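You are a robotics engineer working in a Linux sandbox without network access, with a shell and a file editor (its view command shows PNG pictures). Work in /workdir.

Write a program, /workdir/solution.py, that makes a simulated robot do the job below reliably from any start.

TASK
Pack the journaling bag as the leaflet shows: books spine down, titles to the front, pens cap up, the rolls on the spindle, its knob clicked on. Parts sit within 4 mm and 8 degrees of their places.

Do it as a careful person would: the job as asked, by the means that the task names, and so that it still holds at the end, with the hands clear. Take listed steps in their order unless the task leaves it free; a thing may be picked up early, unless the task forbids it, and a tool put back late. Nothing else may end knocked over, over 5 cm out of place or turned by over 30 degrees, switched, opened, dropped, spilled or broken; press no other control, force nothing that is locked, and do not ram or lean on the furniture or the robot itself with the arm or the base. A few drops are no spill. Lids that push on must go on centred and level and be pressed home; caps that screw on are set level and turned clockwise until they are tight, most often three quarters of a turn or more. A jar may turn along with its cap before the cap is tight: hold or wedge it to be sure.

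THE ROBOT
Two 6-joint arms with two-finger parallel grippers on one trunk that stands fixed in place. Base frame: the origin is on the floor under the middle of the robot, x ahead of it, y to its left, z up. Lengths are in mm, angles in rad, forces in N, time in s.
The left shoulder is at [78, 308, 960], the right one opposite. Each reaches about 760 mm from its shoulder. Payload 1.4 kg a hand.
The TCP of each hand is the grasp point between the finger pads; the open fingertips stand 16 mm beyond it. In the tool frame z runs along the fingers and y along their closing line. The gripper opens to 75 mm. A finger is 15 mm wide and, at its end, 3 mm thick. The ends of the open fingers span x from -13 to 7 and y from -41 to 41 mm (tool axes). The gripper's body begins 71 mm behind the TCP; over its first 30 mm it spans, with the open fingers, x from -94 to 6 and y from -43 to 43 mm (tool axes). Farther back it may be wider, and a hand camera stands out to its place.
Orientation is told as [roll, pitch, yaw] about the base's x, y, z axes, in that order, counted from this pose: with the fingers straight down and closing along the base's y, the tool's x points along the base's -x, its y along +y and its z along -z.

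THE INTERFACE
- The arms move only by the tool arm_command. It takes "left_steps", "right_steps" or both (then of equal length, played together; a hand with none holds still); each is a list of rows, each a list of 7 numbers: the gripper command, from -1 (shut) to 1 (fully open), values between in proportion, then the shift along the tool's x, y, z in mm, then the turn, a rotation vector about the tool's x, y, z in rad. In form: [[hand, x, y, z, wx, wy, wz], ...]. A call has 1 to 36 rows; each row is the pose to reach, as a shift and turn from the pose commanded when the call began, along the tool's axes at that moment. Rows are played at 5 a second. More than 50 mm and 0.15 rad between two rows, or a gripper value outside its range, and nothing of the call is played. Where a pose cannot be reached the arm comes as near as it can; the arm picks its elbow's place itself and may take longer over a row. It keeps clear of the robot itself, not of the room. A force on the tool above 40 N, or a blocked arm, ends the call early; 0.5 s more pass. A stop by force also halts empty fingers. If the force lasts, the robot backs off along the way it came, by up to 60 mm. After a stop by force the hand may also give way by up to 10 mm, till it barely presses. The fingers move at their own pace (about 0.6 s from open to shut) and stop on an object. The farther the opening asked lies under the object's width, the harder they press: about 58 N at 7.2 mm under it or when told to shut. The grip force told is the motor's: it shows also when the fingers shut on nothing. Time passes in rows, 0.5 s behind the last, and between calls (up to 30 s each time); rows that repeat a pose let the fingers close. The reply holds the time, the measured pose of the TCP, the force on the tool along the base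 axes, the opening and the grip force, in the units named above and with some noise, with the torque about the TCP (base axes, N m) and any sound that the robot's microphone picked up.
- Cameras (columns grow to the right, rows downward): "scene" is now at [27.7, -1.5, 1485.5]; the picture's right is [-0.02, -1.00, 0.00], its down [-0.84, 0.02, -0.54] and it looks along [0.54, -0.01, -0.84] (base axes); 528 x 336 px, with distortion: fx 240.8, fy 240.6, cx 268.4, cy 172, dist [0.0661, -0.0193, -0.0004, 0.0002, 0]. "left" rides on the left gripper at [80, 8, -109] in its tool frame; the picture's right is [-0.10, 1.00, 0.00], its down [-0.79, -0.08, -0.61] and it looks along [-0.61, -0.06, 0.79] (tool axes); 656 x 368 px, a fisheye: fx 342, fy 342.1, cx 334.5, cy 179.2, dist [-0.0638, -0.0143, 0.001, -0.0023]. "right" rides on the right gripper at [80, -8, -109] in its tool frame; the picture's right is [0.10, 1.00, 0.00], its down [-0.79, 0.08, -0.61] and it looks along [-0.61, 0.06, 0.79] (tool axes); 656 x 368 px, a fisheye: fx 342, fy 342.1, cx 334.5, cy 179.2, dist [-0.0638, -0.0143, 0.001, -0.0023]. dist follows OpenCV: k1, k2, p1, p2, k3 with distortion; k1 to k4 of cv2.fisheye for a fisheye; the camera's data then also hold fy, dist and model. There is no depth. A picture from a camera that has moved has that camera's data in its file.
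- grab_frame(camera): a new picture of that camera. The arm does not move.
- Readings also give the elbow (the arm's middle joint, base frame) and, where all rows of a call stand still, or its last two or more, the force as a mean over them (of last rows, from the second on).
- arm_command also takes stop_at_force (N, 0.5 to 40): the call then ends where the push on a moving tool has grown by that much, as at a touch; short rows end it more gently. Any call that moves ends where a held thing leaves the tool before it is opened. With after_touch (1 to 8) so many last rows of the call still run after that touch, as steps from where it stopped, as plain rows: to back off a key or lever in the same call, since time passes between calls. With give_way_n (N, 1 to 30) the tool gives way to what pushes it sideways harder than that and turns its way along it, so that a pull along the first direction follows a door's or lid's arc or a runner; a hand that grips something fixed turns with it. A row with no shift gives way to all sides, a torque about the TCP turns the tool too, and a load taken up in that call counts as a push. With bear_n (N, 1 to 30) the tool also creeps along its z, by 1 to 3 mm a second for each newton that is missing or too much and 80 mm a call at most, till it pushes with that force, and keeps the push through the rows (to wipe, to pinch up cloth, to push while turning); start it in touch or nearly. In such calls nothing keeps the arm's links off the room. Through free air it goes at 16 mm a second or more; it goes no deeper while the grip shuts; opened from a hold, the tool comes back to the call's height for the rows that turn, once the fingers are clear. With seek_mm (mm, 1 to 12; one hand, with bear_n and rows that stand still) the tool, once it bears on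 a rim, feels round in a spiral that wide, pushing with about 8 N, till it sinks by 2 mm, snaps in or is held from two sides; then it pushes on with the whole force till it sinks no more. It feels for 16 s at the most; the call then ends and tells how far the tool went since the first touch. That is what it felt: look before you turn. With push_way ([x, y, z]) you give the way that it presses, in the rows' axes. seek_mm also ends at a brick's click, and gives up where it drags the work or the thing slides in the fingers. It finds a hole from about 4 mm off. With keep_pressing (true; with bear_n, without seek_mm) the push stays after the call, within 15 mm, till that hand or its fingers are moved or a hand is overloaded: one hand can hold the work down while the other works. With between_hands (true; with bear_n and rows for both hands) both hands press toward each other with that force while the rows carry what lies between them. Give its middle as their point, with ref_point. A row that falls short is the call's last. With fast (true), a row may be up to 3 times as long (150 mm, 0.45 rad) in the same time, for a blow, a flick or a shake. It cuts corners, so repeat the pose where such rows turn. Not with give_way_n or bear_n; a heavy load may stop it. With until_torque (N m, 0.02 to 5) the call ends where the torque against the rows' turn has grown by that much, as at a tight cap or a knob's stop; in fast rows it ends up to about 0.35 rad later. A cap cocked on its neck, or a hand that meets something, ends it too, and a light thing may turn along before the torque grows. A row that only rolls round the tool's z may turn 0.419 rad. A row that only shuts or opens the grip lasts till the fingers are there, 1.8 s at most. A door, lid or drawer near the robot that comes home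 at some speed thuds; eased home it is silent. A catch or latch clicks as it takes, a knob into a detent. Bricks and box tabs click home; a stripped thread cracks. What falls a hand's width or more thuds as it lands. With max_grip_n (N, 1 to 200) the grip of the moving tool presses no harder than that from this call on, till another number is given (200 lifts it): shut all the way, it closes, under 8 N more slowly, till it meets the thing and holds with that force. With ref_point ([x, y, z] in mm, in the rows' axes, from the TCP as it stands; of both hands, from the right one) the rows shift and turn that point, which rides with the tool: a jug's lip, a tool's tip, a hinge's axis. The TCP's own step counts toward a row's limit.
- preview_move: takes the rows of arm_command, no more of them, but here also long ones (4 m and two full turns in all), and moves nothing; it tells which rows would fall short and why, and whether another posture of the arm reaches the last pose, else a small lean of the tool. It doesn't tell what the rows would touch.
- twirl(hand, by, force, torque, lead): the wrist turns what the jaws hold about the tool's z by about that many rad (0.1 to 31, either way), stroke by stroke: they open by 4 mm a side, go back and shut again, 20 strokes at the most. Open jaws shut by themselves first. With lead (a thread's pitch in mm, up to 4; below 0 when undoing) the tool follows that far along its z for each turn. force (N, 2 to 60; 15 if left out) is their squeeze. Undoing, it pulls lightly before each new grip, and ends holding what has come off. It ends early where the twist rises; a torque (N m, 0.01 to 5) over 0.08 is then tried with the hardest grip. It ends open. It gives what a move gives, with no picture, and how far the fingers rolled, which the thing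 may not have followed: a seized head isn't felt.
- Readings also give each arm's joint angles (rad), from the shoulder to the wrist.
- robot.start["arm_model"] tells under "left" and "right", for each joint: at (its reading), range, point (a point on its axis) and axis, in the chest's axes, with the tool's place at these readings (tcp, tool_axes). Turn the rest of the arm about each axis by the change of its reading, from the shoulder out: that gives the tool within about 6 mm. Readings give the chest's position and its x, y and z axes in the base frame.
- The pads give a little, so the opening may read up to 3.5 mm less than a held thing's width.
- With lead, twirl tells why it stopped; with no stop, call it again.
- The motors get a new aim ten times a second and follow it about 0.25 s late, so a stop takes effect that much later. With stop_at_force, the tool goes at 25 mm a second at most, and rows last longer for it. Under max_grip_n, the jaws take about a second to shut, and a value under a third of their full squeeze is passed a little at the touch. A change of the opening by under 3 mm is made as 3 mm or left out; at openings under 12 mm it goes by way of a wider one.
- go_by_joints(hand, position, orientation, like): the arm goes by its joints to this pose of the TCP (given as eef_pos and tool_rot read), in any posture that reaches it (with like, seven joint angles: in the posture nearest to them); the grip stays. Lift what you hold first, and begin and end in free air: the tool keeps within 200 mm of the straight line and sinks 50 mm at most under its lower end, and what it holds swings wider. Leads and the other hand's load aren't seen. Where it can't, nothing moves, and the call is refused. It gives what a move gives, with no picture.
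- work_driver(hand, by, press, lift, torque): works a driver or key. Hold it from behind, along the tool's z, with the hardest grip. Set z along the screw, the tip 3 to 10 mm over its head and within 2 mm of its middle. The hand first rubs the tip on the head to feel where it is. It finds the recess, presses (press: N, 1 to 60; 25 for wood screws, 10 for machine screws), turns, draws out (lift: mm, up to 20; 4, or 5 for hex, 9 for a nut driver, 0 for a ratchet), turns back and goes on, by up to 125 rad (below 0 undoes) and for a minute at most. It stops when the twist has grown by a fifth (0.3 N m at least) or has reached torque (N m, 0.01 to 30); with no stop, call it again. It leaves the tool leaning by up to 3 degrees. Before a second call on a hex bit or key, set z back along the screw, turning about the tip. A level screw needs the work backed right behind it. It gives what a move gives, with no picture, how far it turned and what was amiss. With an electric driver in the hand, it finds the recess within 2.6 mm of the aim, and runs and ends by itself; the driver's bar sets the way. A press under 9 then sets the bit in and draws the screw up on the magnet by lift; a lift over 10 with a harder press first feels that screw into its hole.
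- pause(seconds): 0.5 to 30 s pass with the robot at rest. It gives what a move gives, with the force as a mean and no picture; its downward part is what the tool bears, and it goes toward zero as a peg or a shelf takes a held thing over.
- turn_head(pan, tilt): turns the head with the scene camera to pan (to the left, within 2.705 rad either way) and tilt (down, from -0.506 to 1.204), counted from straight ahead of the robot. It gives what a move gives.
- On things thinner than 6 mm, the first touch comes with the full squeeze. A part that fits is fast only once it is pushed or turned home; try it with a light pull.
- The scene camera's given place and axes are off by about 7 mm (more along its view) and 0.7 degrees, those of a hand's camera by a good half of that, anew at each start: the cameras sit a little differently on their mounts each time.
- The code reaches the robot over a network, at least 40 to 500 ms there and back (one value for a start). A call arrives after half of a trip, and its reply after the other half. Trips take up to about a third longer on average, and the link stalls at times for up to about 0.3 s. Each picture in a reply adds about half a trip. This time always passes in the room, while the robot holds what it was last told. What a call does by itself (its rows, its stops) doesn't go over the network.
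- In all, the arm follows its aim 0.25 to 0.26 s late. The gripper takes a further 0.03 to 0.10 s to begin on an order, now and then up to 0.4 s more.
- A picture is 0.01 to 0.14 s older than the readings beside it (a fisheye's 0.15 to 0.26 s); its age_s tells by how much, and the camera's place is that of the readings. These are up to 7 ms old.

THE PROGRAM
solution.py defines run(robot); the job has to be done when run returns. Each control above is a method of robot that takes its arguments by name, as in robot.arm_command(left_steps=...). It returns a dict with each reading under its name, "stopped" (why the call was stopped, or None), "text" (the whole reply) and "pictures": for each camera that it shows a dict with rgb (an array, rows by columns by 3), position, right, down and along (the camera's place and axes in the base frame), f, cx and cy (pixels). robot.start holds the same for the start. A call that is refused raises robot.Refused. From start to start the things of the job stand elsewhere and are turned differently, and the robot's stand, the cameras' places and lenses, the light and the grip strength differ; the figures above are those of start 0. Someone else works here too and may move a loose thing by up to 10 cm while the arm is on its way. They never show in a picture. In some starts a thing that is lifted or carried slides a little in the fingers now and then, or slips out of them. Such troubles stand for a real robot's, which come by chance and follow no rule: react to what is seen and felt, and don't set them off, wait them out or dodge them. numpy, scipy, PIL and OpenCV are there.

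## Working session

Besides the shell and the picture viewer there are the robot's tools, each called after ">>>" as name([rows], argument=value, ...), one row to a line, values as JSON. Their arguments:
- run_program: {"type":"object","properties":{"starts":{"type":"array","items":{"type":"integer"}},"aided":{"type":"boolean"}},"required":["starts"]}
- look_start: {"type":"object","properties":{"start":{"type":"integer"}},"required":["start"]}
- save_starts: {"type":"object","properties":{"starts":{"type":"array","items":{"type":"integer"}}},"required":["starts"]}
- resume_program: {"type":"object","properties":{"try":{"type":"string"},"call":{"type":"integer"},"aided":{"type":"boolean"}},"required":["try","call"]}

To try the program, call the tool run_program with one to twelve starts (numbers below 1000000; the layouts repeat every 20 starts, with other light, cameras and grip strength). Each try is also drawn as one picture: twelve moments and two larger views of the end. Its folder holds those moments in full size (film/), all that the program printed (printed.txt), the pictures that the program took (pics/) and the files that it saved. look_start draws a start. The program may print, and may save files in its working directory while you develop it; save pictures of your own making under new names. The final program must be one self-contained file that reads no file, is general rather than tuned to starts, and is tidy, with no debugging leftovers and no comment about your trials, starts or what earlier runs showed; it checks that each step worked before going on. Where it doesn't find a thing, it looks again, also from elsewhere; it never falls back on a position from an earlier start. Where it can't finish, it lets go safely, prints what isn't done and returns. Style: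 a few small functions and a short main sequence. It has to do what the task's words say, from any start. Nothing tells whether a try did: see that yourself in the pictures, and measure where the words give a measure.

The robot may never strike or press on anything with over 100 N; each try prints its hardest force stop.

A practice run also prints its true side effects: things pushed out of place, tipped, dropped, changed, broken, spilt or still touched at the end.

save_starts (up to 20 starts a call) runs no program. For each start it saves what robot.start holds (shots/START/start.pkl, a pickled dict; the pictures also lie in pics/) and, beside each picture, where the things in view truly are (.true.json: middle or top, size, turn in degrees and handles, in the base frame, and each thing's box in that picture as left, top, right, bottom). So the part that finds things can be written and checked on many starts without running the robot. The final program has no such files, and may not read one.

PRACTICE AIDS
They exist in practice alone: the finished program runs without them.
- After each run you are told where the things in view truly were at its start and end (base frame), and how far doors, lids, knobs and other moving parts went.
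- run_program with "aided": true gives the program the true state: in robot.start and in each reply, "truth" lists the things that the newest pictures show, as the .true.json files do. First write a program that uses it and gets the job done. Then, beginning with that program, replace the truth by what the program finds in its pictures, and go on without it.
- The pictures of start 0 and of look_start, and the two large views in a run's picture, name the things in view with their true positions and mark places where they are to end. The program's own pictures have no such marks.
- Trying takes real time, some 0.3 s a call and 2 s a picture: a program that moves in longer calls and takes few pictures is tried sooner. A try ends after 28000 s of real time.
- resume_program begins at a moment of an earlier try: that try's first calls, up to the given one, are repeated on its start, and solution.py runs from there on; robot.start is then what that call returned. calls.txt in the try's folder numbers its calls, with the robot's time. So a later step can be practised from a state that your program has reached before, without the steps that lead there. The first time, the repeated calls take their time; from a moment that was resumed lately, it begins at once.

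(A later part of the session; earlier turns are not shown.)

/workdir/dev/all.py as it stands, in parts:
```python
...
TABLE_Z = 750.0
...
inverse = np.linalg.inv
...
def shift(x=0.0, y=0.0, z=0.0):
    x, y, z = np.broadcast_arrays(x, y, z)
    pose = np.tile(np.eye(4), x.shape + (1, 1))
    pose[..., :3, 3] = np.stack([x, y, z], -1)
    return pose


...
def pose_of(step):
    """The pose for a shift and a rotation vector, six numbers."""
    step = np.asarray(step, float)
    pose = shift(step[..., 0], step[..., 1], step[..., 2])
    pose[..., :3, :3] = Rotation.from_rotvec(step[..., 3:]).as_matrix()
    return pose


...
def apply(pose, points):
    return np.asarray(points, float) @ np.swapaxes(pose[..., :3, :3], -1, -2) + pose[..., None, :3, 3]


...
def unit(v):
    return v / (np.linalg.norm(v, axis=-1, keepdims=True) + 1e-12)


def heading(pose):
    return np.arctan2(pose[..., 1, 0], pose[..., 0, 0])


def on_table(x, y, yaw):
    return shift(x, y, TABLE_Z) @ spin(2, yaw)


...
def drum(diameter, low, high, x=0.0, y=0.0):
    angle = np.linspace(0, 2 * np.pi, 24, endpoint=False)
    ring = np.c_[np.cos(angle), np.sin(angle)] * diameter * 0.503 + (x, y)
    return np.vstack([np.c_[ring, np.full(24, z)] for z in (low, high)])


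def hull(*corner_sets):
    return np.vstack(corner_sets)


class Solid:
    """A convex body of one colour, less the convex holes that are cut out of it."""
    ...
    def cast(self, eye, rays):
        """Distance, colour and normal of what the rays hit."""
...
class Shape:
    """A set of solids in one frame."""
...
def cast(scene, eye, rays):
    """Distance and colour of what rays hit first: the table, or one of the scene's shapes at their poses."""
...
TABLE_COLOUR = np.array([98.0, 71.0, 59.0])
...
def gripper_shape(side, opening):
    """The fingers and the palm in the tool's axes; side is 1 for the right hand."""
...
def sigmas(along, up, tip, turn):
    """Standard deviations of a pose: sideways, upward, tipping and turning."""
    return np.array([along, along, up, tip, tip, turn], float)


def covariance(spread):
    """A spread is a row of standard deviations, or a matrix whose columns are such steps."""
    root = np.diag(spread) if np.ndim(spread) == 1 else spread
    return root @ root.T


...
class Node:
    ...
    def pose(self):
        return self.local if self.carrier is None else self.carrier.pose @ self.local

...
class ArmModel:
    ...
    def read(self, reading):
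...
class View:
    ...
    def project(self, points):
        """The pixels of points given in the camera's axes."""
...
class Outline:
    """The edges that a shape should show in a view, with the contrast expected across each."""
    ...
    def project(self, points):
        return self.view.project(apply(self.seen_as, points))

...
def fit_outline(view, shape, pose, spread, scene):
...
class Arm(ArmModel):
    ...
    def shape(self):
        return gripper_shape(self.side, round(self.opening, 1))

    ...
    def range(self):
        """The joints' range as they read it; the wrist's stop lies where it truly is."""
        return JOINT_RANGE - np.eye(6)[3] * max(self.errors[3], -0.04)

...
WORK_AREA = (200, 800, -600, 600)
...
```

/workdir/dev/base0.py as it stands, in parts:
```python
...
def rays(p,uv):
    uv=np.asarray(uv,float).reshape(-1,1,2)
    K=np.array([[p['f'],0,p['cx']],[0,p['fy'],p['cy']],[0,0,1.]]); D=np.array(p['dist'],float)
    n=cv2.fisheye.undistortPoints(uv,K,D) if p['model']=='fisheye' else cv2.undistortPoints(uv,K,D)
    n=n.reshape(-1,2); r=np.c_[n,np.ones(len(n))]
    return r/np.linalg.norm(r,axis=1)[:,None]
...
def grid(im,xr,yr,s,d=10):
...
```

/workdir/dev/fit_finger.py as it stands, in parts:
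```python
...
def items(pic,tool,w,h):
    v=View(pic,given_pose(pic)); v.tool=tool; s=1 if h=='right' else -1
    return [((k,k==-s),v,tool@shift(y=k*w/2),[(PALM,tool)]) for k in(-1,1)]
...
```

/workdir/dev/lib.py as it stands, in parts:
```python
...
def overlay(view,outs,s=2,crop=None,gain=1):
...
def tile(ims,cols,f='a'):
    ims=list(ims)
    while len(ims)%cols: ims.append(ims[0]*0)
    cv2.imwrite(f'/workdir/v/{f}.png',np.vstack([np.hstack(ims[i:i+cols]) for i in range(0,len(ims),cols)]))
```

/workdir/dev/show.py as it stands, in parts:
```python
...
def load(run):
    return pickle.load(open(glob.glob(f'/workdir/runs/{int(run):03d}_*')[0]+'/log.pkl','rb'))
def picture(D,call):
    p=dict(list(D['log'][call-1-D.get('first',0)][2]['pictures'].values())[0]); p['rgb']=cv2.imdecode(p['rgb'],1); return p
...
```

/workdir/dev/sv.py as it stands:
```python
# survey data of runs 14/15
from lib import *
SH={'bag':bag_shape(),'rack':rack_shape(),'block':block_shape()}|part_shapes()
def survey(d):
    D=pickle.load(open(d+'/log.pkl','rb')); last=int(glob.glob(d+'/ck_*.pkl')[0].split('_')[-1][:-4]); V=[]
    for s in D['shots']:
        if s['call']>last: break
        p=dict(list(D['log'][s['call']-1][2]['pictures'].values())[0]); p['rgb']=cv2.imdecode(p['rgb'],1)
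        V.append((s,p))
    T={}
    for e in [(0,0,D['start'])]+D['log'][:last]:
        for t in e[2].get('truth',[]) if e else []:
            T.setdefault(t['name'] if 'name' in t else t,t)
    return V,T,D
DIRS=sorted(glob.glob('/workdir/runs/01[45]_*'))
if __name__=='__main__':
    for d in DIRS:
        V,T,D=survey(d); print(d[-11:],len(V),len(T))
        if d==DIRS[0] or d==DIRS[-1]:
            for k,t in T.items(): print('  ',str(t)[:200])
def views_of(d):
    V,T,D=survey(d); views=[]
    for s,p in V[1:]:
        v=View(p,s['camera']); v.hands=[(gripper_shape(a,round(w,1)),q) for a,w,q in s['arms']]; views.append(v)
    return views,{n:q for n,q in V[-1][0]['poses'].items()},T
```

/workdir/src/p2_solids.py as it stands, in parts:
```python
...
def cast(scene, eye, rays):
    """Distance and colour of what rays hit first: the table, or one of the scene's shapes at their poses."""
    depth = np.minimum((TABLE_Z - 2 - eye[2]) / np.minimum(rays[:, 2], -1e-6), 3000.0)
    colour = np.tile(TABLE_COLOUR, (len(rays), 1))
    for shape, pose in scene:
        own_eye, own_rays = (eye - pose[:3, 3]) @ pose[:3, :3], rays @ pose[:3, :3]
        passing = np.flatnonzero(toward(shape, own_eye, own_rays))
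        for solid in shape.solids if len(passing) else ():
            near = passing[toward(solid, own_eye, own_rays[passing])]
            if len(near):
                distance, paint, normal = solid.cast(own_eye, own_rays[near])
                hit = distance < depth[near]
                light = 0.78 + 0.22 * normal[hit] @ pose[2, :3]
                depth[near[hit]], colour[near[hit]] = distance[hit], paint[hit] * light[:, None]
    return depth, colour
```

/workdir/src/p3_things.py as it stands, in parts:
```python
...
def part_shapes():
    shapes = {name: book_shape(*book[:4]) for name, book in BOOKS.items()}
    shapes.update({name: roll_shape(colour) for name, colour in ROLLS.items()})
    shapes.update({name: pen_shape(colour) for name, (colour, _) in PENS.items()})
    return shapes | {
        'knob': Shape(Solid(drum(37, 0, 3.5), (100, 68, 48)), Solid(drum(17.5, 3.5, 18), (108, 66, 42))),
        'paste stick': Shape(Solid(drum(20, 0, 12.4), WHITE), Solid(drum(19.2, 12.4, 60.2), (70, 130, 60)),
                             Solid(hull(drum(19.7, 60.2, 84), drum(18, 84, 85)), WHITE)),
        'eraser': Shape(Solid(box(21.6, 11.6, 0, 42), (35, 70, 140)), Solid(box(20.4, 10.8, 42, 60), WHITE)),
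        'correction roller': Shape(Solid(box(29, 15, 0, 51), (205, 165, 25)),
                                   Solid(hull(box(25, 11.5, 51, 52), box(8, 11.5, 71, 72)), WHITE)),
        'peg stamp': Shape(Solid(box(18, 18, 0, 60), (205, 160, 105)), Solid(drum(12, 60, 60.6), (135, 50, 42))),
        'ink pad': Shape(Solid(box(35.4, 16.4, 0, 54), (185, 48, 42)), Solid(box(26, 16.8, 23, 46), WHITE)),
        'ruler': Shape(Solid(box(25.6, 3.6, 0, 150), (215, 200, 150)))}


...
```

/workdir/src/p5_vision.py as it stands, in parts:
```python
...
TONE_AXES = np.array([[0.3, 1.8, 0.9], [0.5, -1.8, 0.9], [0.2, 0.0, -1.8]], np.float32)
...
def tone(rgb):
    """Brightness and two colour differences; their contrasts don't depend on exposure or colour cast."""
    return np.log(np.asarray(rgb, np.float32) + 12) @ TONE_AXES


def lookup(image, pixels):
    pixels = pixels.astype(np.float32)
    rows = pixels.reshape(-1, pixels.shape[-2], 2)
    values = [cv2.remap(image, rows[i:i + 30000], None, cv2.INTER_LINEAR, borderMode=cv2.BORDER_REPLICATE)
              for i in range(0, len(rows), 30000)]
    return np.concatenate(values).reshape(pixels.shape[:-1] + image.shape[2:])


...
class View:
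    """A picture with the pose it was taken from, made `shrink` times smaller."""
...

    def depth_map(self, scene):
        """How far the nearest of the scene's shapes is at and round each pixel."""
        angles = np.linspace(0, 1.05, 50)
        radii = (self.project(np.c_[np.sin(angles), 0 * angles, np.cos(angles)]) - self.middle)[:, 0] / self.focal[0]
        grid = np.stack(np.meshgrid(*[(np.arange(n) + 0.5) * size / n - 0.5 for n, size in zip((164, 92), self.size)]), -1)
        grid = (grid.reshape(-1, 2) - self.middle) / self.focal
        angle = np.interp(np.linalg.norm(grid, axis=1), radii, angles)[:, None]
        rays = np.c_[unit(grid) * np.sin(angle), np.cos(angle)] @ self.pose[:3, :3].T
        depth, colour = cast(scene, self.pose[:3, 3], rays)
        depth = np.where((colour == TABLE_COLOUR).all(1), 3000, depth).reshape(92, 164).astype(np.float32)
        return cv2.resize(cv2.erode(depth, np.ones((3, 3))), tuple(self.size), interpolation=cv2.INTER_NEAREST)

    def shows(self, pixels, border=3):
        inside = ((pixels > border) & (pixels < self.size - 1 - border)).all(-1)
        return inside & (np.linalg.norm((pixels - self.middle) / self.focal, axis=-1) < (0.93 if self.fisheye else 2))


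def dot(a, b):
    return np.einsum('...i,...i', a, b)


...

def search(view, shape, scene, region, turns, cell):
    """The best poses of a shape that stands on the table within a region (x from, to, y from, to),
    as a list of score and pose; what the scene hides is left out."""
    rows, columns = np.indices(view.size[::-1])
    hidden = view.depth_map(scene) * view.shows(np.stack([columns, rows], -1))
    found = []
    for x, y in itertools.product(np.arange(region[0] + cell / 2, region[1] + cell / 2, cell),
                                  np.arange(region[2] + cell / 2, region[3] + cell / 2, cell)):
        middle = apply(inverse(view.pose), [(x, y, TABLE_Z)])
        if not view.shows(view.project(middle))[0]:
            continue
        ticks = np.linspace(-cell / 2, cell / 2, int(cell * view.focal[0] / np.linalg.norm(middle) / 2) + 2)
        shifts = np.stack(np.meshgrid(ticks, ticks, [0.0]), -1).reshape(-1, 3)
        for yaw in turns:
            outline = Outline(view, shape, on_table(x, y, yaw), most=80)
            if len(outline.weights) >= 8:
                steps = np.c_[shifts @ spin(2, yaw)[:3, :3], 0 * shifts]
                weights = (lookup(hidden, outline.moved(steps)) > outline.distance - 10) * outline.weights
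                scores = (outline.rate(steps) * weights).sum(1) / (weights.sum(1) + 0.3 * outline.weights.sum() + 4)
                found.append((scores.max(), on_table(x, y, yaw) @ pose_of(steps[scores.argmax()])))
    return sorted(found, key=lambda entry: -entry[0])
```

View /workdir/v/a.png

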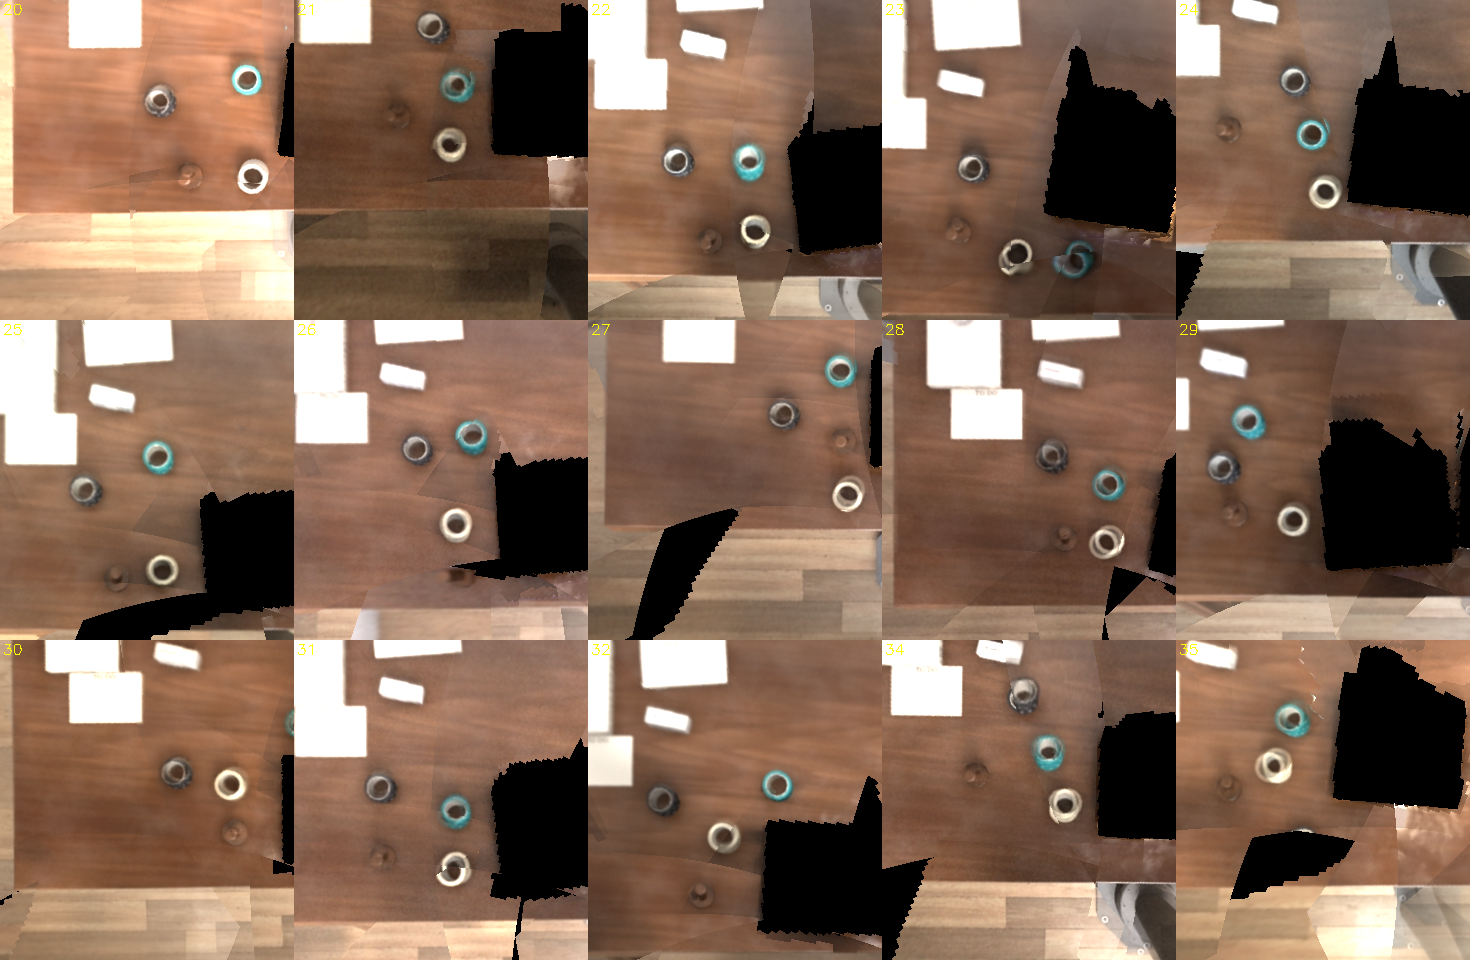

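```bash
cd /workdir/dev; export OMP_NUM_THREADS=1 OPENBLAS_NUM_THREADS=1; cat >> sv.py <<'E'
KNOB={20:(414,335),21:(509,464),22:(318,437),23:(335,506),24:(485,542),25:(293,446),26:(296,371),27:(498,239),28:(353,345),29:(389,533),30:(392,269),31:(356,488),32:(299,452),34:(480,480),35:(460,543)}
E
cat > s5.py <<'E'
from sv import *
ims=[]
for d in DIRS:
    views,poses,T=views_of(d); known=[(SH[n],q) for n,q in poses.items()]; pose=on_table(*KNOB[int(d[-2:])],0); sh=SH['knob']
    for v in sorted(views,key=lambda v:-Outline(v,sh,pose,v.hands+known,most=60).length)[:3]:
        c=v.project(apply(inverse(v.pose),[pose[:3,3]+(0,0,6)]))[0]
        a=np.ascontiguousarray(overlay(v,[],3,(c,56),1.8)); cv2.putText(a,d[-2:],(2,14),0,.5,(0,255,255),1); ims+=[a]
tile(ims,9)
E
python s5.py
```

```text
(no output)
```

View /workdir/v/a.png

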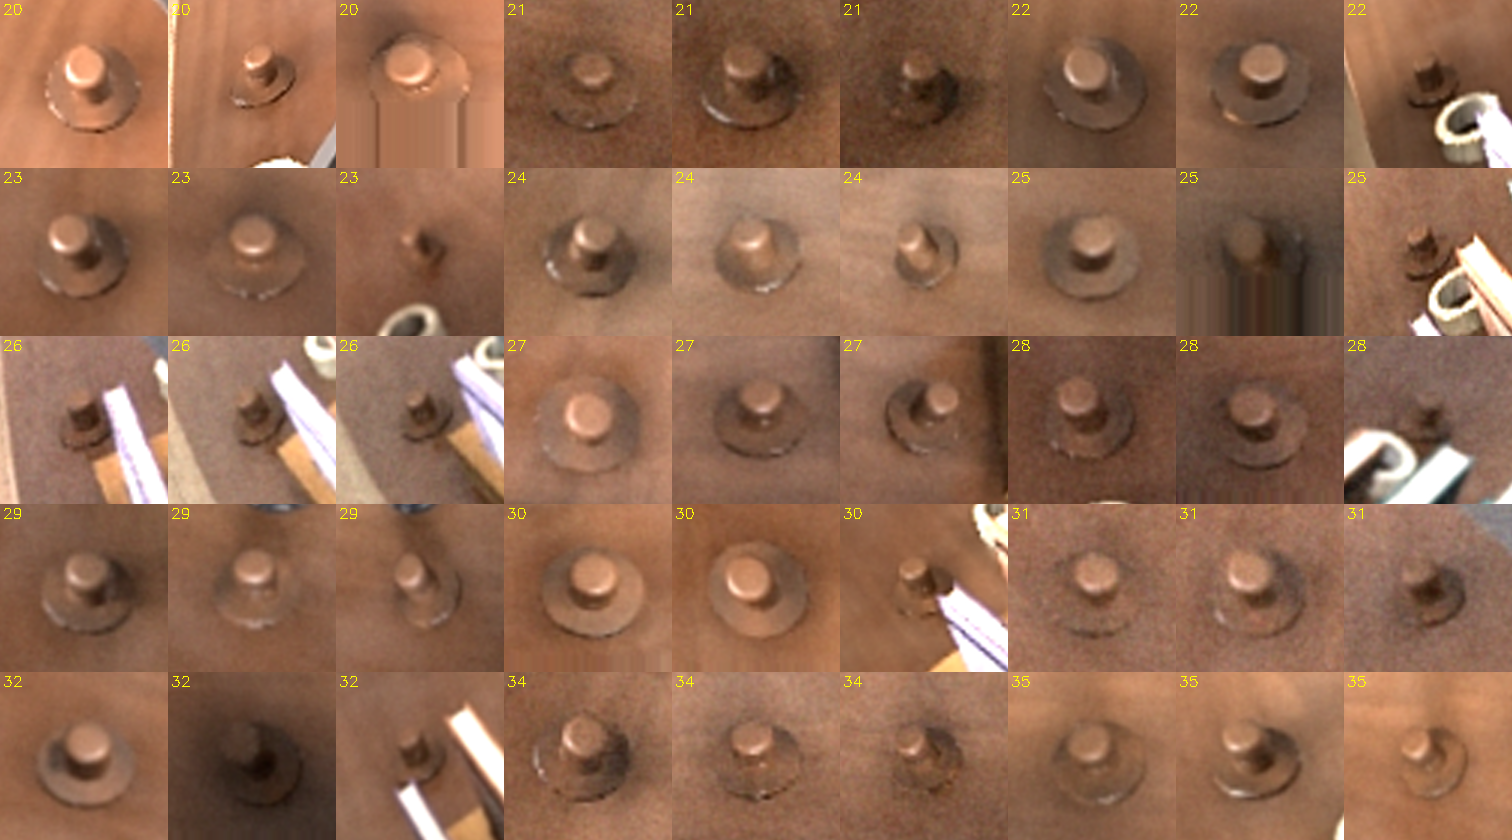

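```bash
cd /workdir; export OMP_NUM_THREADS=1 OPENBLAS_NUM_THREADS=1; python - <<'E'
s=open('src/p5_vision.py').read()
old=s[s.index("    def depth_map(self, scene):"):s.index("    def shows(self")]
new='''    def rays(self, pixels):
        """The directions in the room that pixels look along."""
        angles = np.linspace(0, 1.05, 50)
        radii = (self.project(np.c_[np.sin(angles), 0 * angles, np.cos(angles)]) - self.middle)[:, 0] / self.focal[0]
        offsets = (pixels - self.middle) / self.focal
        angle = np.interp(np.linalg.norm(offsets, axis=1), radii, angles)[:, None]
        return np.c_[unit(offsets) * np.sin(angle), np.cos(angle)] @ self.pose[:3, :3].T

    def depth_map(self, scene):
        """How far the nearest of the scene's shapes is at and round each pixel; zero outside the picture."""
        pixels = grid(*[(np.arange(n) + 0.5) * size / n - 0.5 for n, size in zip((164, 92), self.size)])
        depth, colour = cast(scene, self.pose[:3, 3], self.rays(pixels))
        depth = np.where((colour == TABLE_COLOUR).all(1), 3000, depth) * self.shows(pixels, 2)
        depth = cv2.erode(depth.reshape(92, 164).astype(np.float32), np.ones((3, 3)), borderValue=0)
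        return cv2.resize(depth, tuple(self.size), interpolation=cv2.INTER_NEAREST)

'''
s=s.replace(old,new)
s=s.replace('''def lookup(image, pixels):''','''def grid(*ticks):
    return np.stack(np.meshgrid(*ticks), -1).reshape(-1, len(ticks))


def lookup(image, pixels):''')
open('src/p5_vision.py','w').write(s)
E
cd dev; cat > s6.py <<'E'
from sv import *
from scipy.optimize import minimize
# parametric fit of the knob by regression of region colours
data=[]
for d in DIRS:
    views,poses,T=views_of(d); known=[(SH[n],q) for n,q in poses.items()]; pose=on_table(*KNOB[int(d[-2:])],0); sh=SH['knob']
    for v in sorted(views,key=lambda v:-Outline(v,sh,pose,v.hands+known,most=60).length)[:2]:
        c=v.project(apply(inverse(v.pose),[pose[:3,3]+(0,0,6)]))[0]; px=grid(np.arange(-28,29.),np.arange(-28,29.))+c.round()
        if not v.shows(px).all() or lookup(v.depth_map(v.hands+known),px[None]).min()<2000: continue
        data.append((v.pose[:3,3],v.rays(px),lookup(v.tones,px[None])[0],pose[:2,3].copy()))
print(len(data))
def labels(eye,rays,xy,D,H,F,T):
    def at(z): return eye[:2]+rays[:,:2]*((750+z-eye[2])/rays[:,2])[:,None]-xy
    def seg(z0,z1,r):
        a,b=at(z0),at(z1); t=np.clip(-(a*(b-a)).sum(1)/((b-a)**2).sum(1),0,1); return 1/(1+np.exp((np.linalg.norm(a+t[:,None]*(b-a),axis=1)-r)/.45))
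    top=seg(H,H+.01,D/2); side=seg(T,H,D/2); fl=seg(T,T+.01,F/2); rim=seg(0,T,F/2)
    return np.c_[np.ones(len(rays)),top,np.maximum(side-top,0),fl*(1-side),np.maximum(rim-fl,0)*(1-side),at(0)/30]
def res(e,xy,par):
    A=labels(e[0],e[1],xy,*par); c=np.linalg.lstsq(A,e[2],rcond=None)[0]; return ((A@c-e[2])**2).sum()/((e[2]-e[2].mean(0))**2).sum(),c
par=[16,22,36,3]
for it in range(2):
    for e in data:
        if it==0: e[3][:]=min((e[3]+o for o in grid(np.arange(-8,9,2.),np.arange(-8,9,2.))),key=lambda xy:res(e,xy,par)[0])
    def cost(p,keep=False):
        tot=0
        for e in data:
            r=minimize(lambda xy:res(e,xy,p)[0],e[3],method='Nelder-Mead',options=dict(xatol=.1,fatol=1,initial_simplex=e[3]+np.array([[0,0],[1,0],[0,1]]))); tot+=r.fun
            if keep: e[3][:]=r.x
        return tot/len(data)
    cost(par,True)
    for k,vals in enumerate(([14,15,16,17,18],[18,20,22,24],[34,35,36,37,38],[2,3,4,5])):
        cs=[cost(par[:k]+[x]+par[k+1:]) for x in vals]; par[k]=vals[int(np.argmin(cs))]; print(k,np.round(cs,3)*100,par)
C=np.array([res(e,e[3],par)[1][1:5] for e in data]); print(C.mean(0),C.std(0),sep='\n')
print(np.exp((tone(TABLE_COLOUR)+C.mean(0))@inverse(TONE_AXES))-12)
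E
python s6.py
```

```text
18
0 [51.3 50.5 50.2 50.3 50.8] [16, 22, 36, 3]
1 [49.9 49.7 50.2 51.2] [16, 20, 36, 3]
2 [51.2 50.4 49.7 49.2 48.9] [16, 20, 38, 3]
3 [49.3 48.9 48.5 48.2] [16, 20, 38, 5]
0 [49.5 48.7 48.2 48.3 48.8] [16, 20, 38, 5]
1 [48.3 48.2 48.7 49.8] [16, 20, 38, 5]
2 [50.8 49.9 49.2 48.6 48.2] [16, 20, 38, 5]
3 [49.3 48.8 48.5 48.2] [16, 20, 38, 5]
[[ 0.03 -0.04 -0.05]
 [-0.29  0.03  0.08]
 [-0.11 -0.03 -0.03]
 [-0.19  0.02  0.04]]
[[0.27 0.04 0.06]
 [0.24 0.06 0.1 ]
 [0.06 0.05 0.07]
 [0.12 0.03 0.04]]
[[98.84 73.39 62.16]
 [72.04 50.28 39.49]
 [84.84 62.26 51.97]
 [79.58 56.38 45.49]]
```

```bash
cd /workdir/dev; export OMP_NUM_THREADS=1 OPENBLAS_NUM_THREADS=1; python - <<'E'
s=open('s6.py').read()
s=s.replace("return ((A@c-e[2])**2).sum()/((e[2]-e[2].mean(0))**2).sum(),c","B=A[:,[0,5,6]]; base=((B@np.linalg.lstsq(B,e[2],rcond=None)[0]-e[2])**2).sum(); return ((A@c-e[2])**2).sum()/base+10*max(0,c[3,0]+.1-c[1,0]),c")
s=s.replace("[34,35,36,37,38],[2,3,4,5]","[34,36,38,40],[2,3,4,5,6]")
s+='''
ims=[]
for e in data[:18]:
    A=labels(e[0],e[1],e[3],*par); r,c=res(e,e[3],par)
    for im in (e[2],A@c): ims.append(cv2.resize(np.clip((np.exp(im@inverse(TONE_AXES))-12)*1.8,0,255).reshape(57,57,3)[::-1,::-1,::-1].astype(np.uint8),None,fx=2.2,fy=2.2,interpolation=cv2.INTER_CUBIC))
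tile(ims,12)
'''
open('s6.py','w').write(s)
E
python s6.py
```

```text
18
0 [64.4 63.6 63.2 63.4 64.2] [16, 22, 36, 3]
1 [62.8 62.6 63.2 64.6] [16, 20, 36, 3]
2 [65.  62.6 61.1 60.4] [16, 20, 40, 3]
3 [61.3 60.4 59.7 59.4 59.2] [16, 20, 40, 6]
0 [60.9 59.9 59.2 58.9 59.4] [17, 20, 40, 6]
1 [59.7 58.9 59.6 60.7] [17, 20, 40, 6]
2 [64.4 62.  60.  58.9] [17, 20, 40, 6]
3 [60.7 60.1 59.6 59.1 58.9] [17, 20, 40, 6]
[[ 0.13 -0.03 -0.04]
 [-0.3   0.05  0.11]
 [-0.13 -0.04 -0.04]
 [-0.19  0.02  0.04]]
[[0.11 0.04 0.06]
 [0.18 0.04 0.08]
 [0.07 0.04 0.06]
 [0.07 0.03 0.05]]
[[111.51  82.99  70.2 ]
 [ 72.1   49.59  38.31]
 [ 82.81  61.11  51.38]
 [ 79.54  56.31  45.63]]
```

View /workdir/v/a.png

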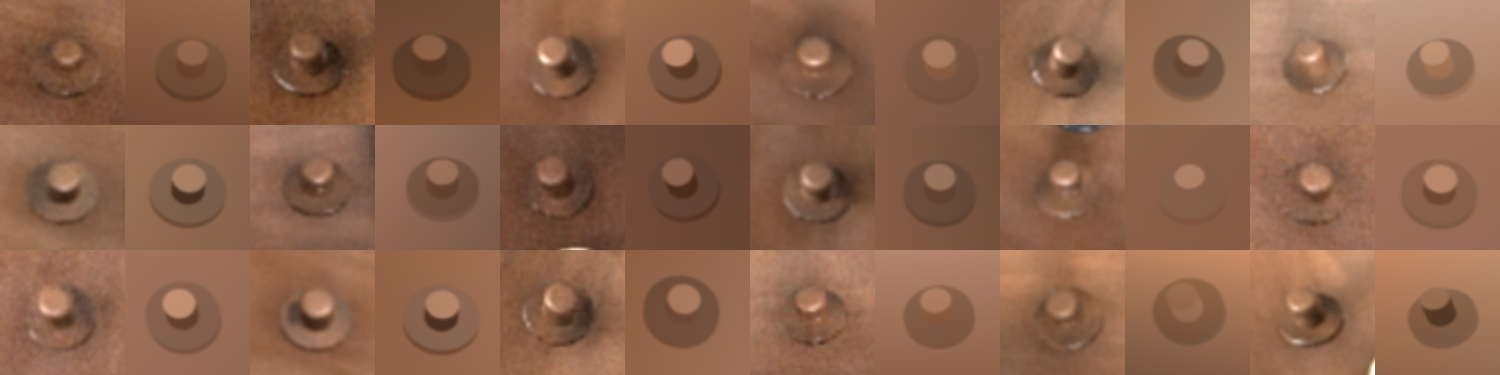

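```bash
cd /workdir; grep -l -r "knob" shots/*/pics/*.json start0 pics runs/*/pics/*.json 2>/dev/null | head; python - <<'E'
import pickle,glob
seen=set()
for f in sorted(glob.glob('/workdir/runs/*/log.pkl')):
    try: D=pickle.load(open(f,'rb'))
    except Exception as e: print(f,e); continue
    L=D['log'] if isinstance(D,dict) else D
    for e in L:
        if not e: continue
        r=e[-1] if isinstance(e,(tuple,list)) else e
        for t in (r.get('truth') or []) if isinstance(r,dict) else []:
            if t['name'] not in seen and ('knob' in t['name'] or 'roll' in t['name']): seen.add(t['name']); print(f[-20:],t)
E
```

```text
/014_start20/log.pkl {'name': 'correction roller', 'centre': [397.0, -137.0, 786.0], 'size': [30.0, 16.0, 72.0], 'yaw': 100.0, 'tilt': 0, 'foot_top_z': [750.0, 822.0]}
```

```bash
cd /workdir; export OMP_NUM_THREADS=1 OPENBLAS_NUM_THREADS=1; python - <<'E'
s=open('src/p3_things.py').read()
s=s.replace("""Shape(Solid(drum(37, 0, 3.5), (100, 68, 48)), Solid(drum(17.5, 3.5, 18), (108, 66, 42))),""",
"""Shape(Solid(drum(36.5, 0, 4), (84, 61, 51)), Solid(drum(16, 4, 20.5), (90, 62, 48)),
                      Solid(hull(drum(16, 20.5, 20.6), drum(14, 21.9, 22)), (122, 90, 74))),""")
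open('src/p3_things.py','w').write(s)
s=open('src/p5_vision.py').read()
s=s[:s.index("def search(")]+'''class Patch:
    """How a shape and the table round it should look in a view."""

    def __init__(self, view, shape, pose):
        self.view, eye = view, view.pose[:3, 3]
        corners = view.project(apply(inverse(view.pose) @ pose, hull(*[solid.corners for solid in shape.solids])))
        rim = cv2.convexHull(corners.astype(np.float32))
        border = 0.2 * np.sqrt(cv2.contourArea(rim)) + 1
        pixels = grid(*[np.arange(low - border, high + border, border / 2.5) for low, high in zip(corners.min(0), corners.max(0))])
        pixels = pixels[[cv2.pointPolygonTest(rim, pixel, True) > -border for pixel in pixels.tolist()]]
        rays = view.rays(pixels)
        self.distance, colour = cast([(shape, pose)], eye, rays)
        self.points, self.tones = apply(inverse(view.pose), eye + rays * self.distance[:, None]), tone(colour)

    def rate(self, shifts, depth_map):
        """From -1 to 1: how well the picture bears the patch out after each of some shifts along the
        table; and the share of the patch that is in sight then."""
        view = self.view
        pixels = view.project(self.points)
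        slopes = np.stack([view.project(self.points + way) - pixels for way in view.pose[:2, :3]])
        pixels = pixels.astype(np.float32) + np.tensordot(shifts, slopes, 1).astype(np.float32)
        weights = (lookup(depth_map, pixels) > self.distance - 10).astype(np.float32)
        count = weights.sum(1) + 1e-3
        seen = lookup(view.tones, pixels) * weights[..., None]
        own, other = weights @ self.tones, seen.sum(1)
        shared = seen.reshape(len(seen), -1) @ self.tones.ravel() - dot(own, other) / count
        power = weights @ dot(self.tones, self.tones) + dot(seen, seen).sum(1) - (dot(own, own) + dot(other, other)) / count
        return 2 * shared / (power + 1e-3 * count + 1e-3), count / len(self.tones)


'''+s[s.index("def search("):]
open('src/p5_vision.py','w').write(s)
E
cd dev; cat > s7.py <<'E'
from sv import *
TN={'correction roller':'correction roller','peg stamp':'peg stamp','ink pad':'small ink pad'}
def psearch(view,shape,dm,region,turns,cell):
    found=[]
    for x,y in grid(np.arange(region[0]+cell/2,region[1]+cell/2,cell),np.arange(region[2]+cell/2,region[3]+cell/2,cell)):
        middle=apply(inverse(view.pose),[(x,y,TABLE_Z)])
        if not view.shows(view.project(middle),-10)[0] or np.linalg.norm(middle)>520: continue
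        ticks=np.linspace(-cell/2,cell/2,int(cell*view.focal[0]/np.linalg.norm(middle)/1.5)+2); shifts=grid(ticks,ticks)
        for yaw in turns:
            a,b=Patch(view,shape,on_table(x,y,yaw)).rate(shifts,dm); sc=a*np.minimum(b/.8,1); k=sc.argmax()
            found.append((sc[k],on_table(*(shifts[k]+(x,y)),yaw)))
    return sorted(found,key=lambda e:-e[0])
def verify(views,shape,pose,turns):
    best=(-1,)
    for yaw in turns:
        p=on_table(*pose[:2,3],yaw); S=[];W=[];sh=grid(*[np.arange(-7.5,8,1.5)]*2); at=[]
        for v in views:
            m=apply(inverse(v.pose),[pose[:3,3]])
            if not v.shows(v.project(m))[0]: continue
            a,b=Patch(v,shape,p).rate(sh,v.dm); k=(a*b).argmax(); S.append(a[k]); W.append(b[k]**2*(350/np.linalg.norm(m))**4); at.append(sh[k])
        if not S: continue
        S,W=np.array(S),np.array(W); best=max(best,(S@W/(W.sum()+.15),shift(*np.average(at,0,W*np.maximum(S,0)**2+1e-9))@p,W.sum()),key=lambda e:e[0])
    return best
for d in DIRS[int(sys.argv[1])::2]:
  views,poses,T=views_of(d); known=[(SH[n],q) for n,q in poses.items()]; print(d[-7:]); res=pickle.load(open(d+'/loose.pkl','rb')); res['knob']=on_table(*KNOB[int(d[-2:])],0)
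  for v in views: v.dm=v.depth_map(v.hands+known); v.c=View(v.picture,v.pose,2); v.c.dm=v.c.depth_map(v.hands+known)
  for name in ['correction roller','ink pad','peg stamp','cream roll','teal roll','black roll','knob']:
    sh=SH[name]; turns=[0] if sh.round else np.radians(np.arange(0,90 if name=='peg stamp' else 180,45)); t0=time.time(); out=[]
    for v in views: out+=psearch(v.c,sh,v.c.dm,WORK_AREA,turns,100)[:6]
    out.sort(key=lambda e:-e[0]); cl=[]
    for a,p in out:
        if min([np.linalg.norm(p[:2,3]-q[:2,3]) for q in cl],default=99)>20: cl.append(p)
    t1=time.time(); R=sorted([verify(views,sh,p,[heading(p)])+(i,) for i,p in enumerate(cl[:10])],key=lambda e:-e[0]); R=[r for r in R if len(r)==4]
    t=T.get(TN.get(name)); t=t['centre'][:2] if t else res[name][:2,3]
    print(f'  {name[:6]:6} {t1-t0:.0f}+{time.time()-t1:.0f}s',' '.join(f'{a:.2f}{"*" if np.linalg.norm(p[:2,3]-t)<16 else f"@{p[0,3]:.0f},{p[1,3]:.0f}"}#{i}' for a,p,l,i in R[:2]),end='',flush=True)
  print()
E
(python s7.py 0 > /tmp/o1 & python s7.py 1 > /tmp/o2; wait); cat /tmp/o1 /tmp/o2 | sed 's/  \([a-z]\)/|\1/g; s/ [0-9]*+[0-9]*s//2g'
```

```text
start20
|correc 11+0s 0.57*#0 0.25@446,122#1|ink pa 0.55*#0 0.19@746,382#5|peg st 0.23@542,-455#5 0.22@442,28#8|cream  0.67*#0 0.44@559,248#1|teal r 0.69*#0 0.33@415,240#1|black  0.62*#0 0.39@560,248#1|knob   0.31@774,-453#5 0.30@706,-516#7
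start22
|correc 9+0s 0.52*#0 0.32@315,217#2|ink pa 0.22@395,-84#3 0.19@398,-150#6|peg st 0.36*#2 0.20@358,-484#8|cream  0.65*#0 0.38@435,484#1|teal r 0.61*#0 0.30@437,483#1|black  0.58*#0 0.36@431,379#1|knob   0.45*#0 0.32@704,595#1
start24
|correc 9+0s 0.58*#0 0.35@381,-232#1|ink pa 0.54*#0 0.28@331,-294#2|peg st 0.37*#0 0.25@362,190#8|cream  0.70*#0 0.45@477,414#1|teal r 0.65*#0 0.24@556,440#2|black  0.57*#0 0.38@476,414#1|knob   0.41@405,178#2 0.40*#1
start26
|correc 8+0s 0.58*#0 0.28@310,219#1|ink pa 0.57*#0 0.24@437,-87#4|peg st 0.50*#0 0.22@299,-290#3|cream  0.70*#0 0.39@502,352#1|teal r 0.63*#0 0.26@483,432#1|black  0.66*#0 0.45@501,353#1|knob   0.38@680,606#0 0.36@516,-203#2
start28
|correc 7+0s 0.50*#0 0.20@512,-488#4|ink pa 0.50*#0 0.23@285,-534#3|peg st 0.22@286,50#8 0.21@305,-480#1|cream  0.70*#0 0.43@432,278#1|teal r 0.68*#0 0.26@346,282#1|black  0.63*#0 0.44@432,278#1|knob   0.44*#1 0.40@689,503#0
start30
|correc 8+0s 0.48*#0 0.34@395,-330#1|ink pa 0.61*#0 0.22@516,139#5|peg st 0.30@355,20#5 0.26@396,-399#9|cream  0.72*#0 0.37@478,353#2|teal r 0.61*#0 0.32@479,353#1|black  0.65*#0 0.47@554,169#1|knob   0.38@389,-411#8 0.38@742,502#0
start32
|correc 6+0s 0.53*#0 0.21@467,-361#3|ink pa 0.55*#0 0.22@359,-223#5|peg st 0.24@253,183#2 0.23@307,-434#5|cream  0.72*#0 0.40@461,335#1|teal r 0.60*#0 0.25@437,505#1|black  0.64*#0 0.48@459,336#1|knob   0.48*#0 0.40@247,181#1
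start35
|correc 7+0s 0.58*#0 0.36@445,345#3|ink pa 0.43*#0 0.21@516,-308#1|peg st 0.48*#0 0.24@385,-139#8|cream  0.72*#0 0.41@557,442#1|teal r 0.65*#0 0.25@487,469#1|black  0.43@557,441#0 0.29@385,-40#9|knob   0.47*#0 0.37@549,198#6
start21
|correc 10+0s 0.51*#0 0.37*#7|ink pa 0.57*#0 0.29@369,-252#1|peg st 0.25@461,310#2 0.22*#4|cream  0.71*#0 0.43@549,373#1|teal r 0.63*#0 0.27@636,408#1|black  0.64*#0 0.42@549,373#1|knob   0.39*#2 0.33@779,-357#1
start23
|correc 9+0s 0.50*#0 0.37@354,328#2|ink pa 0.60*#0 0.28@389,-42#3|peg st 0.32@338,196#0 0.28@386,187#1|cream  0.56*#0 0.35@515,-362#7|teal r 0.50*#0 0.26@427,480#1|black  0.60*#0 0.42@292,324#1|knob   0.36*#4 0.31@565,-356#1
start25
|correc 8+0s 0.53*#0 0.32*#2|ink pa 0.67*#0 0.24@401,-87#1|peg st 0.20@294,301#0 0.19@302,-483#2|cream  0.62*#0 0.43@472,381#1|teal r 0.64*#0 0.26@423,488#1|black  0.65*#0 0.46@471,381#1|knob   0.50*#0 0.30@399,326#8
start27
|correc 7+0s 0.60*#0 0.35@418,-350#9|ink pa 0.50*#0 0.29@423,-161#6|peg st 0.25@460,34#2 0.24@453,156#1|cream  0.75*#0 0.44@602,241#1|teal r 0.66*#0 0.25@538,324#1|black  0.62*#0 0.43@602,240#1|knob   0.47*#0 0.40@803,493#1
start29
|correc 7+0s 0.55*#0 0.34@317,259#1|ink pa 0.65*#0 0.24@405,1#9|peg st 0.24@360,-383#2 0.23@303,-200#1|cream  0.72*#0 0.40@524,508#1|teal r 0.64*#0 0.29@455,545#2|black  0.60*#0 0.41@523,507#1|knob   0.32@519,-242#0 0.31@685,-250#2
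start31
|correc 7+0s 0.44*#0 0.27@335,-255#1|ink pa 0.68*#0 0.36*#1|peg st 0.21@356,-477#5 0.20@355,302#3|cream  0.64*#0 0.43@420,377#1|teal r 0.62*#0 0.25@457,487#1|black  0.64*#0 0.44@419,377#1|knob   0.55*#0 0.40@692,607#1
start34
|correc 8+0s 0.49*#0 0.26@377,-251#4|ink pa 0.52*#0 0.29@502,-99#2|peg st 0.50*#0 0.25@375,-307#5|cream  0.69*#0 0.40@601,-429#1|teal r 0.61*#0 0.20@591,408#1|black  0.55*#0 0.39@506,371#1|knob   0.43*#1 0.32@753,593#0
```

```bash
cd /workdir/dev; export OMP_NUM_THREADS=1 OPENBLAS_NUM_THREADS=1; cat > s8.py <<'E'
from sv import *
import collections
TN={'correction roller':'correction roller','peg stamp':'peg stamp','ink pad':'small ink pad'}
acc=collections.defaultdict(list)
for d in DIRS[int(sys.argv[1])::2]:
  views,poses,T=views_of(d); res=pickle.load(open(d+'/loose.pkl','rb')); res.pop('knob')
  for n,t in TN.items(): res[n]=on_table(*T[t]['centre'][:2],np.radians(T[t]['yaw']))
  allp=poses|res
  for v in views[3::2]:
    px=grid(np.arange(0,656,8.),np.arange(0,368,8.)); px=px[v.shows(px)]; rays=v.rays(px); dep,col=cast(v.hands+[(SH[n],p) for n,p in allp.items()],v.pose[:3,3],rays)
    tb=(col==TABLE_COLOUR).all(1); o=lookup(v.tones,px[tb][None])[0]; o=o[np.linalg.norm(o-tone(TABLE_COLOUR),axis=1)<.8]
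    if len(o)<200: continue
    off=np.median(o,0)-tone(TABLE_COLOUR)
    for name,pose in allp.items():
        sh=SH[name]; others=v.hands+[(SH[n],p) for n,p in allp.items() if n!=name]
        f=fit_outline(v,sh,pose,covariance(sigmas(4,1,.005,0 if sh.round else .02)),others)
        if f.quality<.35 or f.length<100: continue
        pose=pose@pose_of(f.step); c=v.project(apply(inverse(v.pose)@pose,hull(*[s.corners for s in sh.solids]))); lo,hi=np.maximum(c.min(0),0),np.minimum(c.max(0),v.size)
        st=max(1,(hi-lo).max()/50); px=grid(np.arange(lo[0],hi[0],st),np.arange(lo[1],hi[1],st)); px=px[v.shows(px)]
        lab=[]
        for o in ((0,0),(1.3,0),(-1.3,0),(0,1.3),(0,-1.3)):
            rays=v.rays(px+o); e,r=(v.pose[:3,3]-pose[:3,3])@pose[:3,:3],rays@pose[:3,:3]; best=cast(others,v.pose[:3,3],rays)[0]; L=np.full(len(px),-1)
            for i,s in enumerate(sh.solids):
                dd,cc,nn=s.cast(e,r); h=dd<best; best[h]=dd[h]; L[h]=(i*4+2*(cc!=s.colour).any(1)+(nn[:,2]<.6))[h]
            lab.append(L)
        lab=np.array(lab); L=np.where((lab==lab[0]).all(0),lab[0],-1); o=lookup(v.tones,px[None])[0]-off
        for k in np.unique(L[L>=0]):
            if (L==k).sum()>5: acc[name,k//4,k//2%2,k%2].append(np.median(o[L==k],0))
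pickle.dump(dict(acc),open(f'/tmp/acc{sys.argv[1]}','wb'))
E
(python s8.py 0 & python s8.py 1; wait); python - <<'E'
from sv import *
a=pickle.load(open('/tmp/acc0','rb')); b=pickle.load(open('/tmp/acc1','rb'))
last=None
for k in sorted(set(a)|set(b)):
    L=np.array(a.get(k,[])+b.get(k,[]))
    if len(L)<6: continue
    s=SH[k[0]].solids[k[1]]; m=s.holes[0].colour if k[2] else s.colour; c=np.exp(np.median(L,0)@inverse(TONE_AXES))-12
    if k[0]!=last: print('\n'+k[0][:8],end=' '); last=k[0]
    print(f"{k[1]}{'h' if k[2] else ''}{'s' if k[3] else 'T'}",m.astype(int),'>',c.round().astype(int),end='; ')
E
```

```text
bag 0s [190 188 180] > [121 103  93]; 1T [118 126 114] > [91 84 76]; 1hT [30 32 28] > [41 36 32]; 1hs [30 32 28] > [30 27 25]; 2T [160 128  92] > [130  98  79]; 3T [160 128  92] > [146 111  89]; 4T [160 128  92] > [132  99  79]; 5T [160 128  92] > [136 103  81]; 6T [215 170 115] > [200 145 102]; 6s [215 170 115] > [136  98  68]; 
black ro 0T [45 43 43] > [60 52 51]; 0s [45 43 43] > [45 38 37]; 1hs [130 125 112] > [113  99  93]; 
block 0T [185 138  85] > [148 101  67]; 0s [185 138  85] > [54 32 17]; 0hT [70 55 40] > [80 54 40]; 0hs [70 55 40] > [36 18  7]; 
blue pen 0s [215 212 208] > [132 109 102]; 2T [ 35  75 175] > [ 62  85 142]; 2s [ 35  75 175] > [ 47  61 104]; 
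correcti 0s [205 165  25] > [92 63 21]; 1T [215 212 208] > [246 223 216]; 1s [215 212 208] > [160 142 133]; 
cream ro 0T [205 195 155] > [204 182 164]; 0s [205 195 155] > [115  96  83]; 1hs [130 125 112] > [80 68 62]; 
eraser 0s [ 35  70 140] > [41 41 57]; 1T [215 212 208] > [234 212 205]; 1s [215 212 208] > [153 128 113]; 
green pe 0s [215 212 208] > [145 120 107]; 2T [ 65 150  75] > [ 88 126  80]; 2s [ 65 150  75] > [62 87 50]; 
ink pad 0T [185  48  42] > [201  64  57]; 0s [185  48  42] > [69 20 14]; 1s [215 212 208] > [118  93  80]; 
orange p 0s [215 212 208] > [101  81  71]; 2T [200 105  35] > [197 105  50]; 2s [200 105  35] > [115  55  22]; 
paste st 1s [ 70 130  60] > [54 62 33]; 2T [215 212 208] > [234 207 201]; 2s [215 212 208] > [165 134 121]; 
peg stam 0T [205 160 105] > [220 167 130]; 0s [205 160 105] > [95 62 42]; 1T [135  50  42] > [158  81  56]; 
pocket d 1s [205 115  65] > [36 23 16]; 3T [205 198 170] > [229 197 176]; 3s [205 198 170] > [140 111  95]; 
purple p 0s [215 212 208] > [131 106  96]; 2T [120  65 165] > [115  72 133]; 2s [120  65 165] > [81 47 87]; 
rack 0T [185 138  85] > [90 61 41]; 0s [185 138  85] > [75 47 27]; 
red pen 0s [215 212 208] > [110  88  77]; 2T [185  45  48] > [175  61  54]; 2s [185  45  48] > [147  46  38]; 
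ruler 0s [215 200 150] > [224 189 145]; 
sketchbo 1s [ 45 120 120] > [22 17 12]; 3T [205 198 170] > [233 206 189]; 3s [205 198 170] > [136 115 102]; 
teal rol 0T [ 35 135 130] > [ 72 116 116]; 0s [ 35 135 130] > [33 63 62]; 1hs [130 125 112] > [93 82 76]; 
ticket a 1s [140 105 165] > [56 30 25]; 3T [205 198 170] > [218 188 175]; 3s [205 198 170] > [125 103  92]; 
travel j 0s [100  75  65] > [60 48 45]; 1s [100  75  65] > [92 73 65]; 3T [205 198 170] > [229 203 183]; 3s [205 198 170] > [140 119 104]; 4s [55 52 50] > [70 58 53]; 5s [205 198 170] > [51 44 40]; 
```

```bash
cd /workdir/dev; export OMP_NUM_THREADS=1 OPENBLAS_NUM_THREADS=1; cat > q.py <<'E'
# mean fit quality on logged shots
from sv import *
import collections
Q=collections.defaultdict(list)
for d in DIRS[1::2]:
    D=pickle.load(open(d+'/log.pkl','rb'))
    for s in D['shots'][4::4]:
        p=dict(list(D['log'][s['call']-1][2]['pictures'].values())[0]); p['rgb']=cv2.imdecode(p['rgb'],1); v=View(p,s['camera']); hands=[(gripper_shape(a,round(w,1)),q) for a,w,q in s['arms']]
        for n in s['fits']:
            f=fit_outline(v,SH[n],s['poses'][n],covariance(sigmas(.5,.5,.003,.003)),hands+[(SH[k],q) for k,q in s['poses'].items() if k!=n])
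            if f.length>60: Q[n[:6]].append((f.quality,f.length,np.linalg.norm(f.step[:3])))
print(' '.join(f"{n}:{np.mean([x[0] for x in q]):.2f}/{np.mean([x[1] for x in q]):.0f}/{np.mean([x[2] for x in q]):.2f}" for n,q in Q.items()))
E
python q.py; cp -r ../src /tmp/src0; sed -i 's/light = 0.78 + 0.22 \* normal\[hit\] @ pose\[2, :3\]/light = 0.58 + 0.42 * np.maximum(normal[hit] @ pose[2, :3], 0)/' ../src/p2_solids.py; python q.py
```

```text
bag:0.53/2307/0.20 rack:0.44/399/0.33 block:0.48/428/0.22 ticket:0.47/733/0.23 pocket:0.36/699/0.33 eraser:0.49/209/0.30 paste :0.47/254/0.16 ruler:0.43/301/0.09 red pe:0.55/389/0.14
bag:0.51/2277/0.20 rack:0.44/398/0.33 block:0.49/433/0.23 ticket:0.46/737/0.21 pocket:0.36/704/0.38 eraser:0.48/208/0.28 paste :0.45/249/0.14 ruler:0.38/303/0.14 red pe:0.54/380/0.13
```

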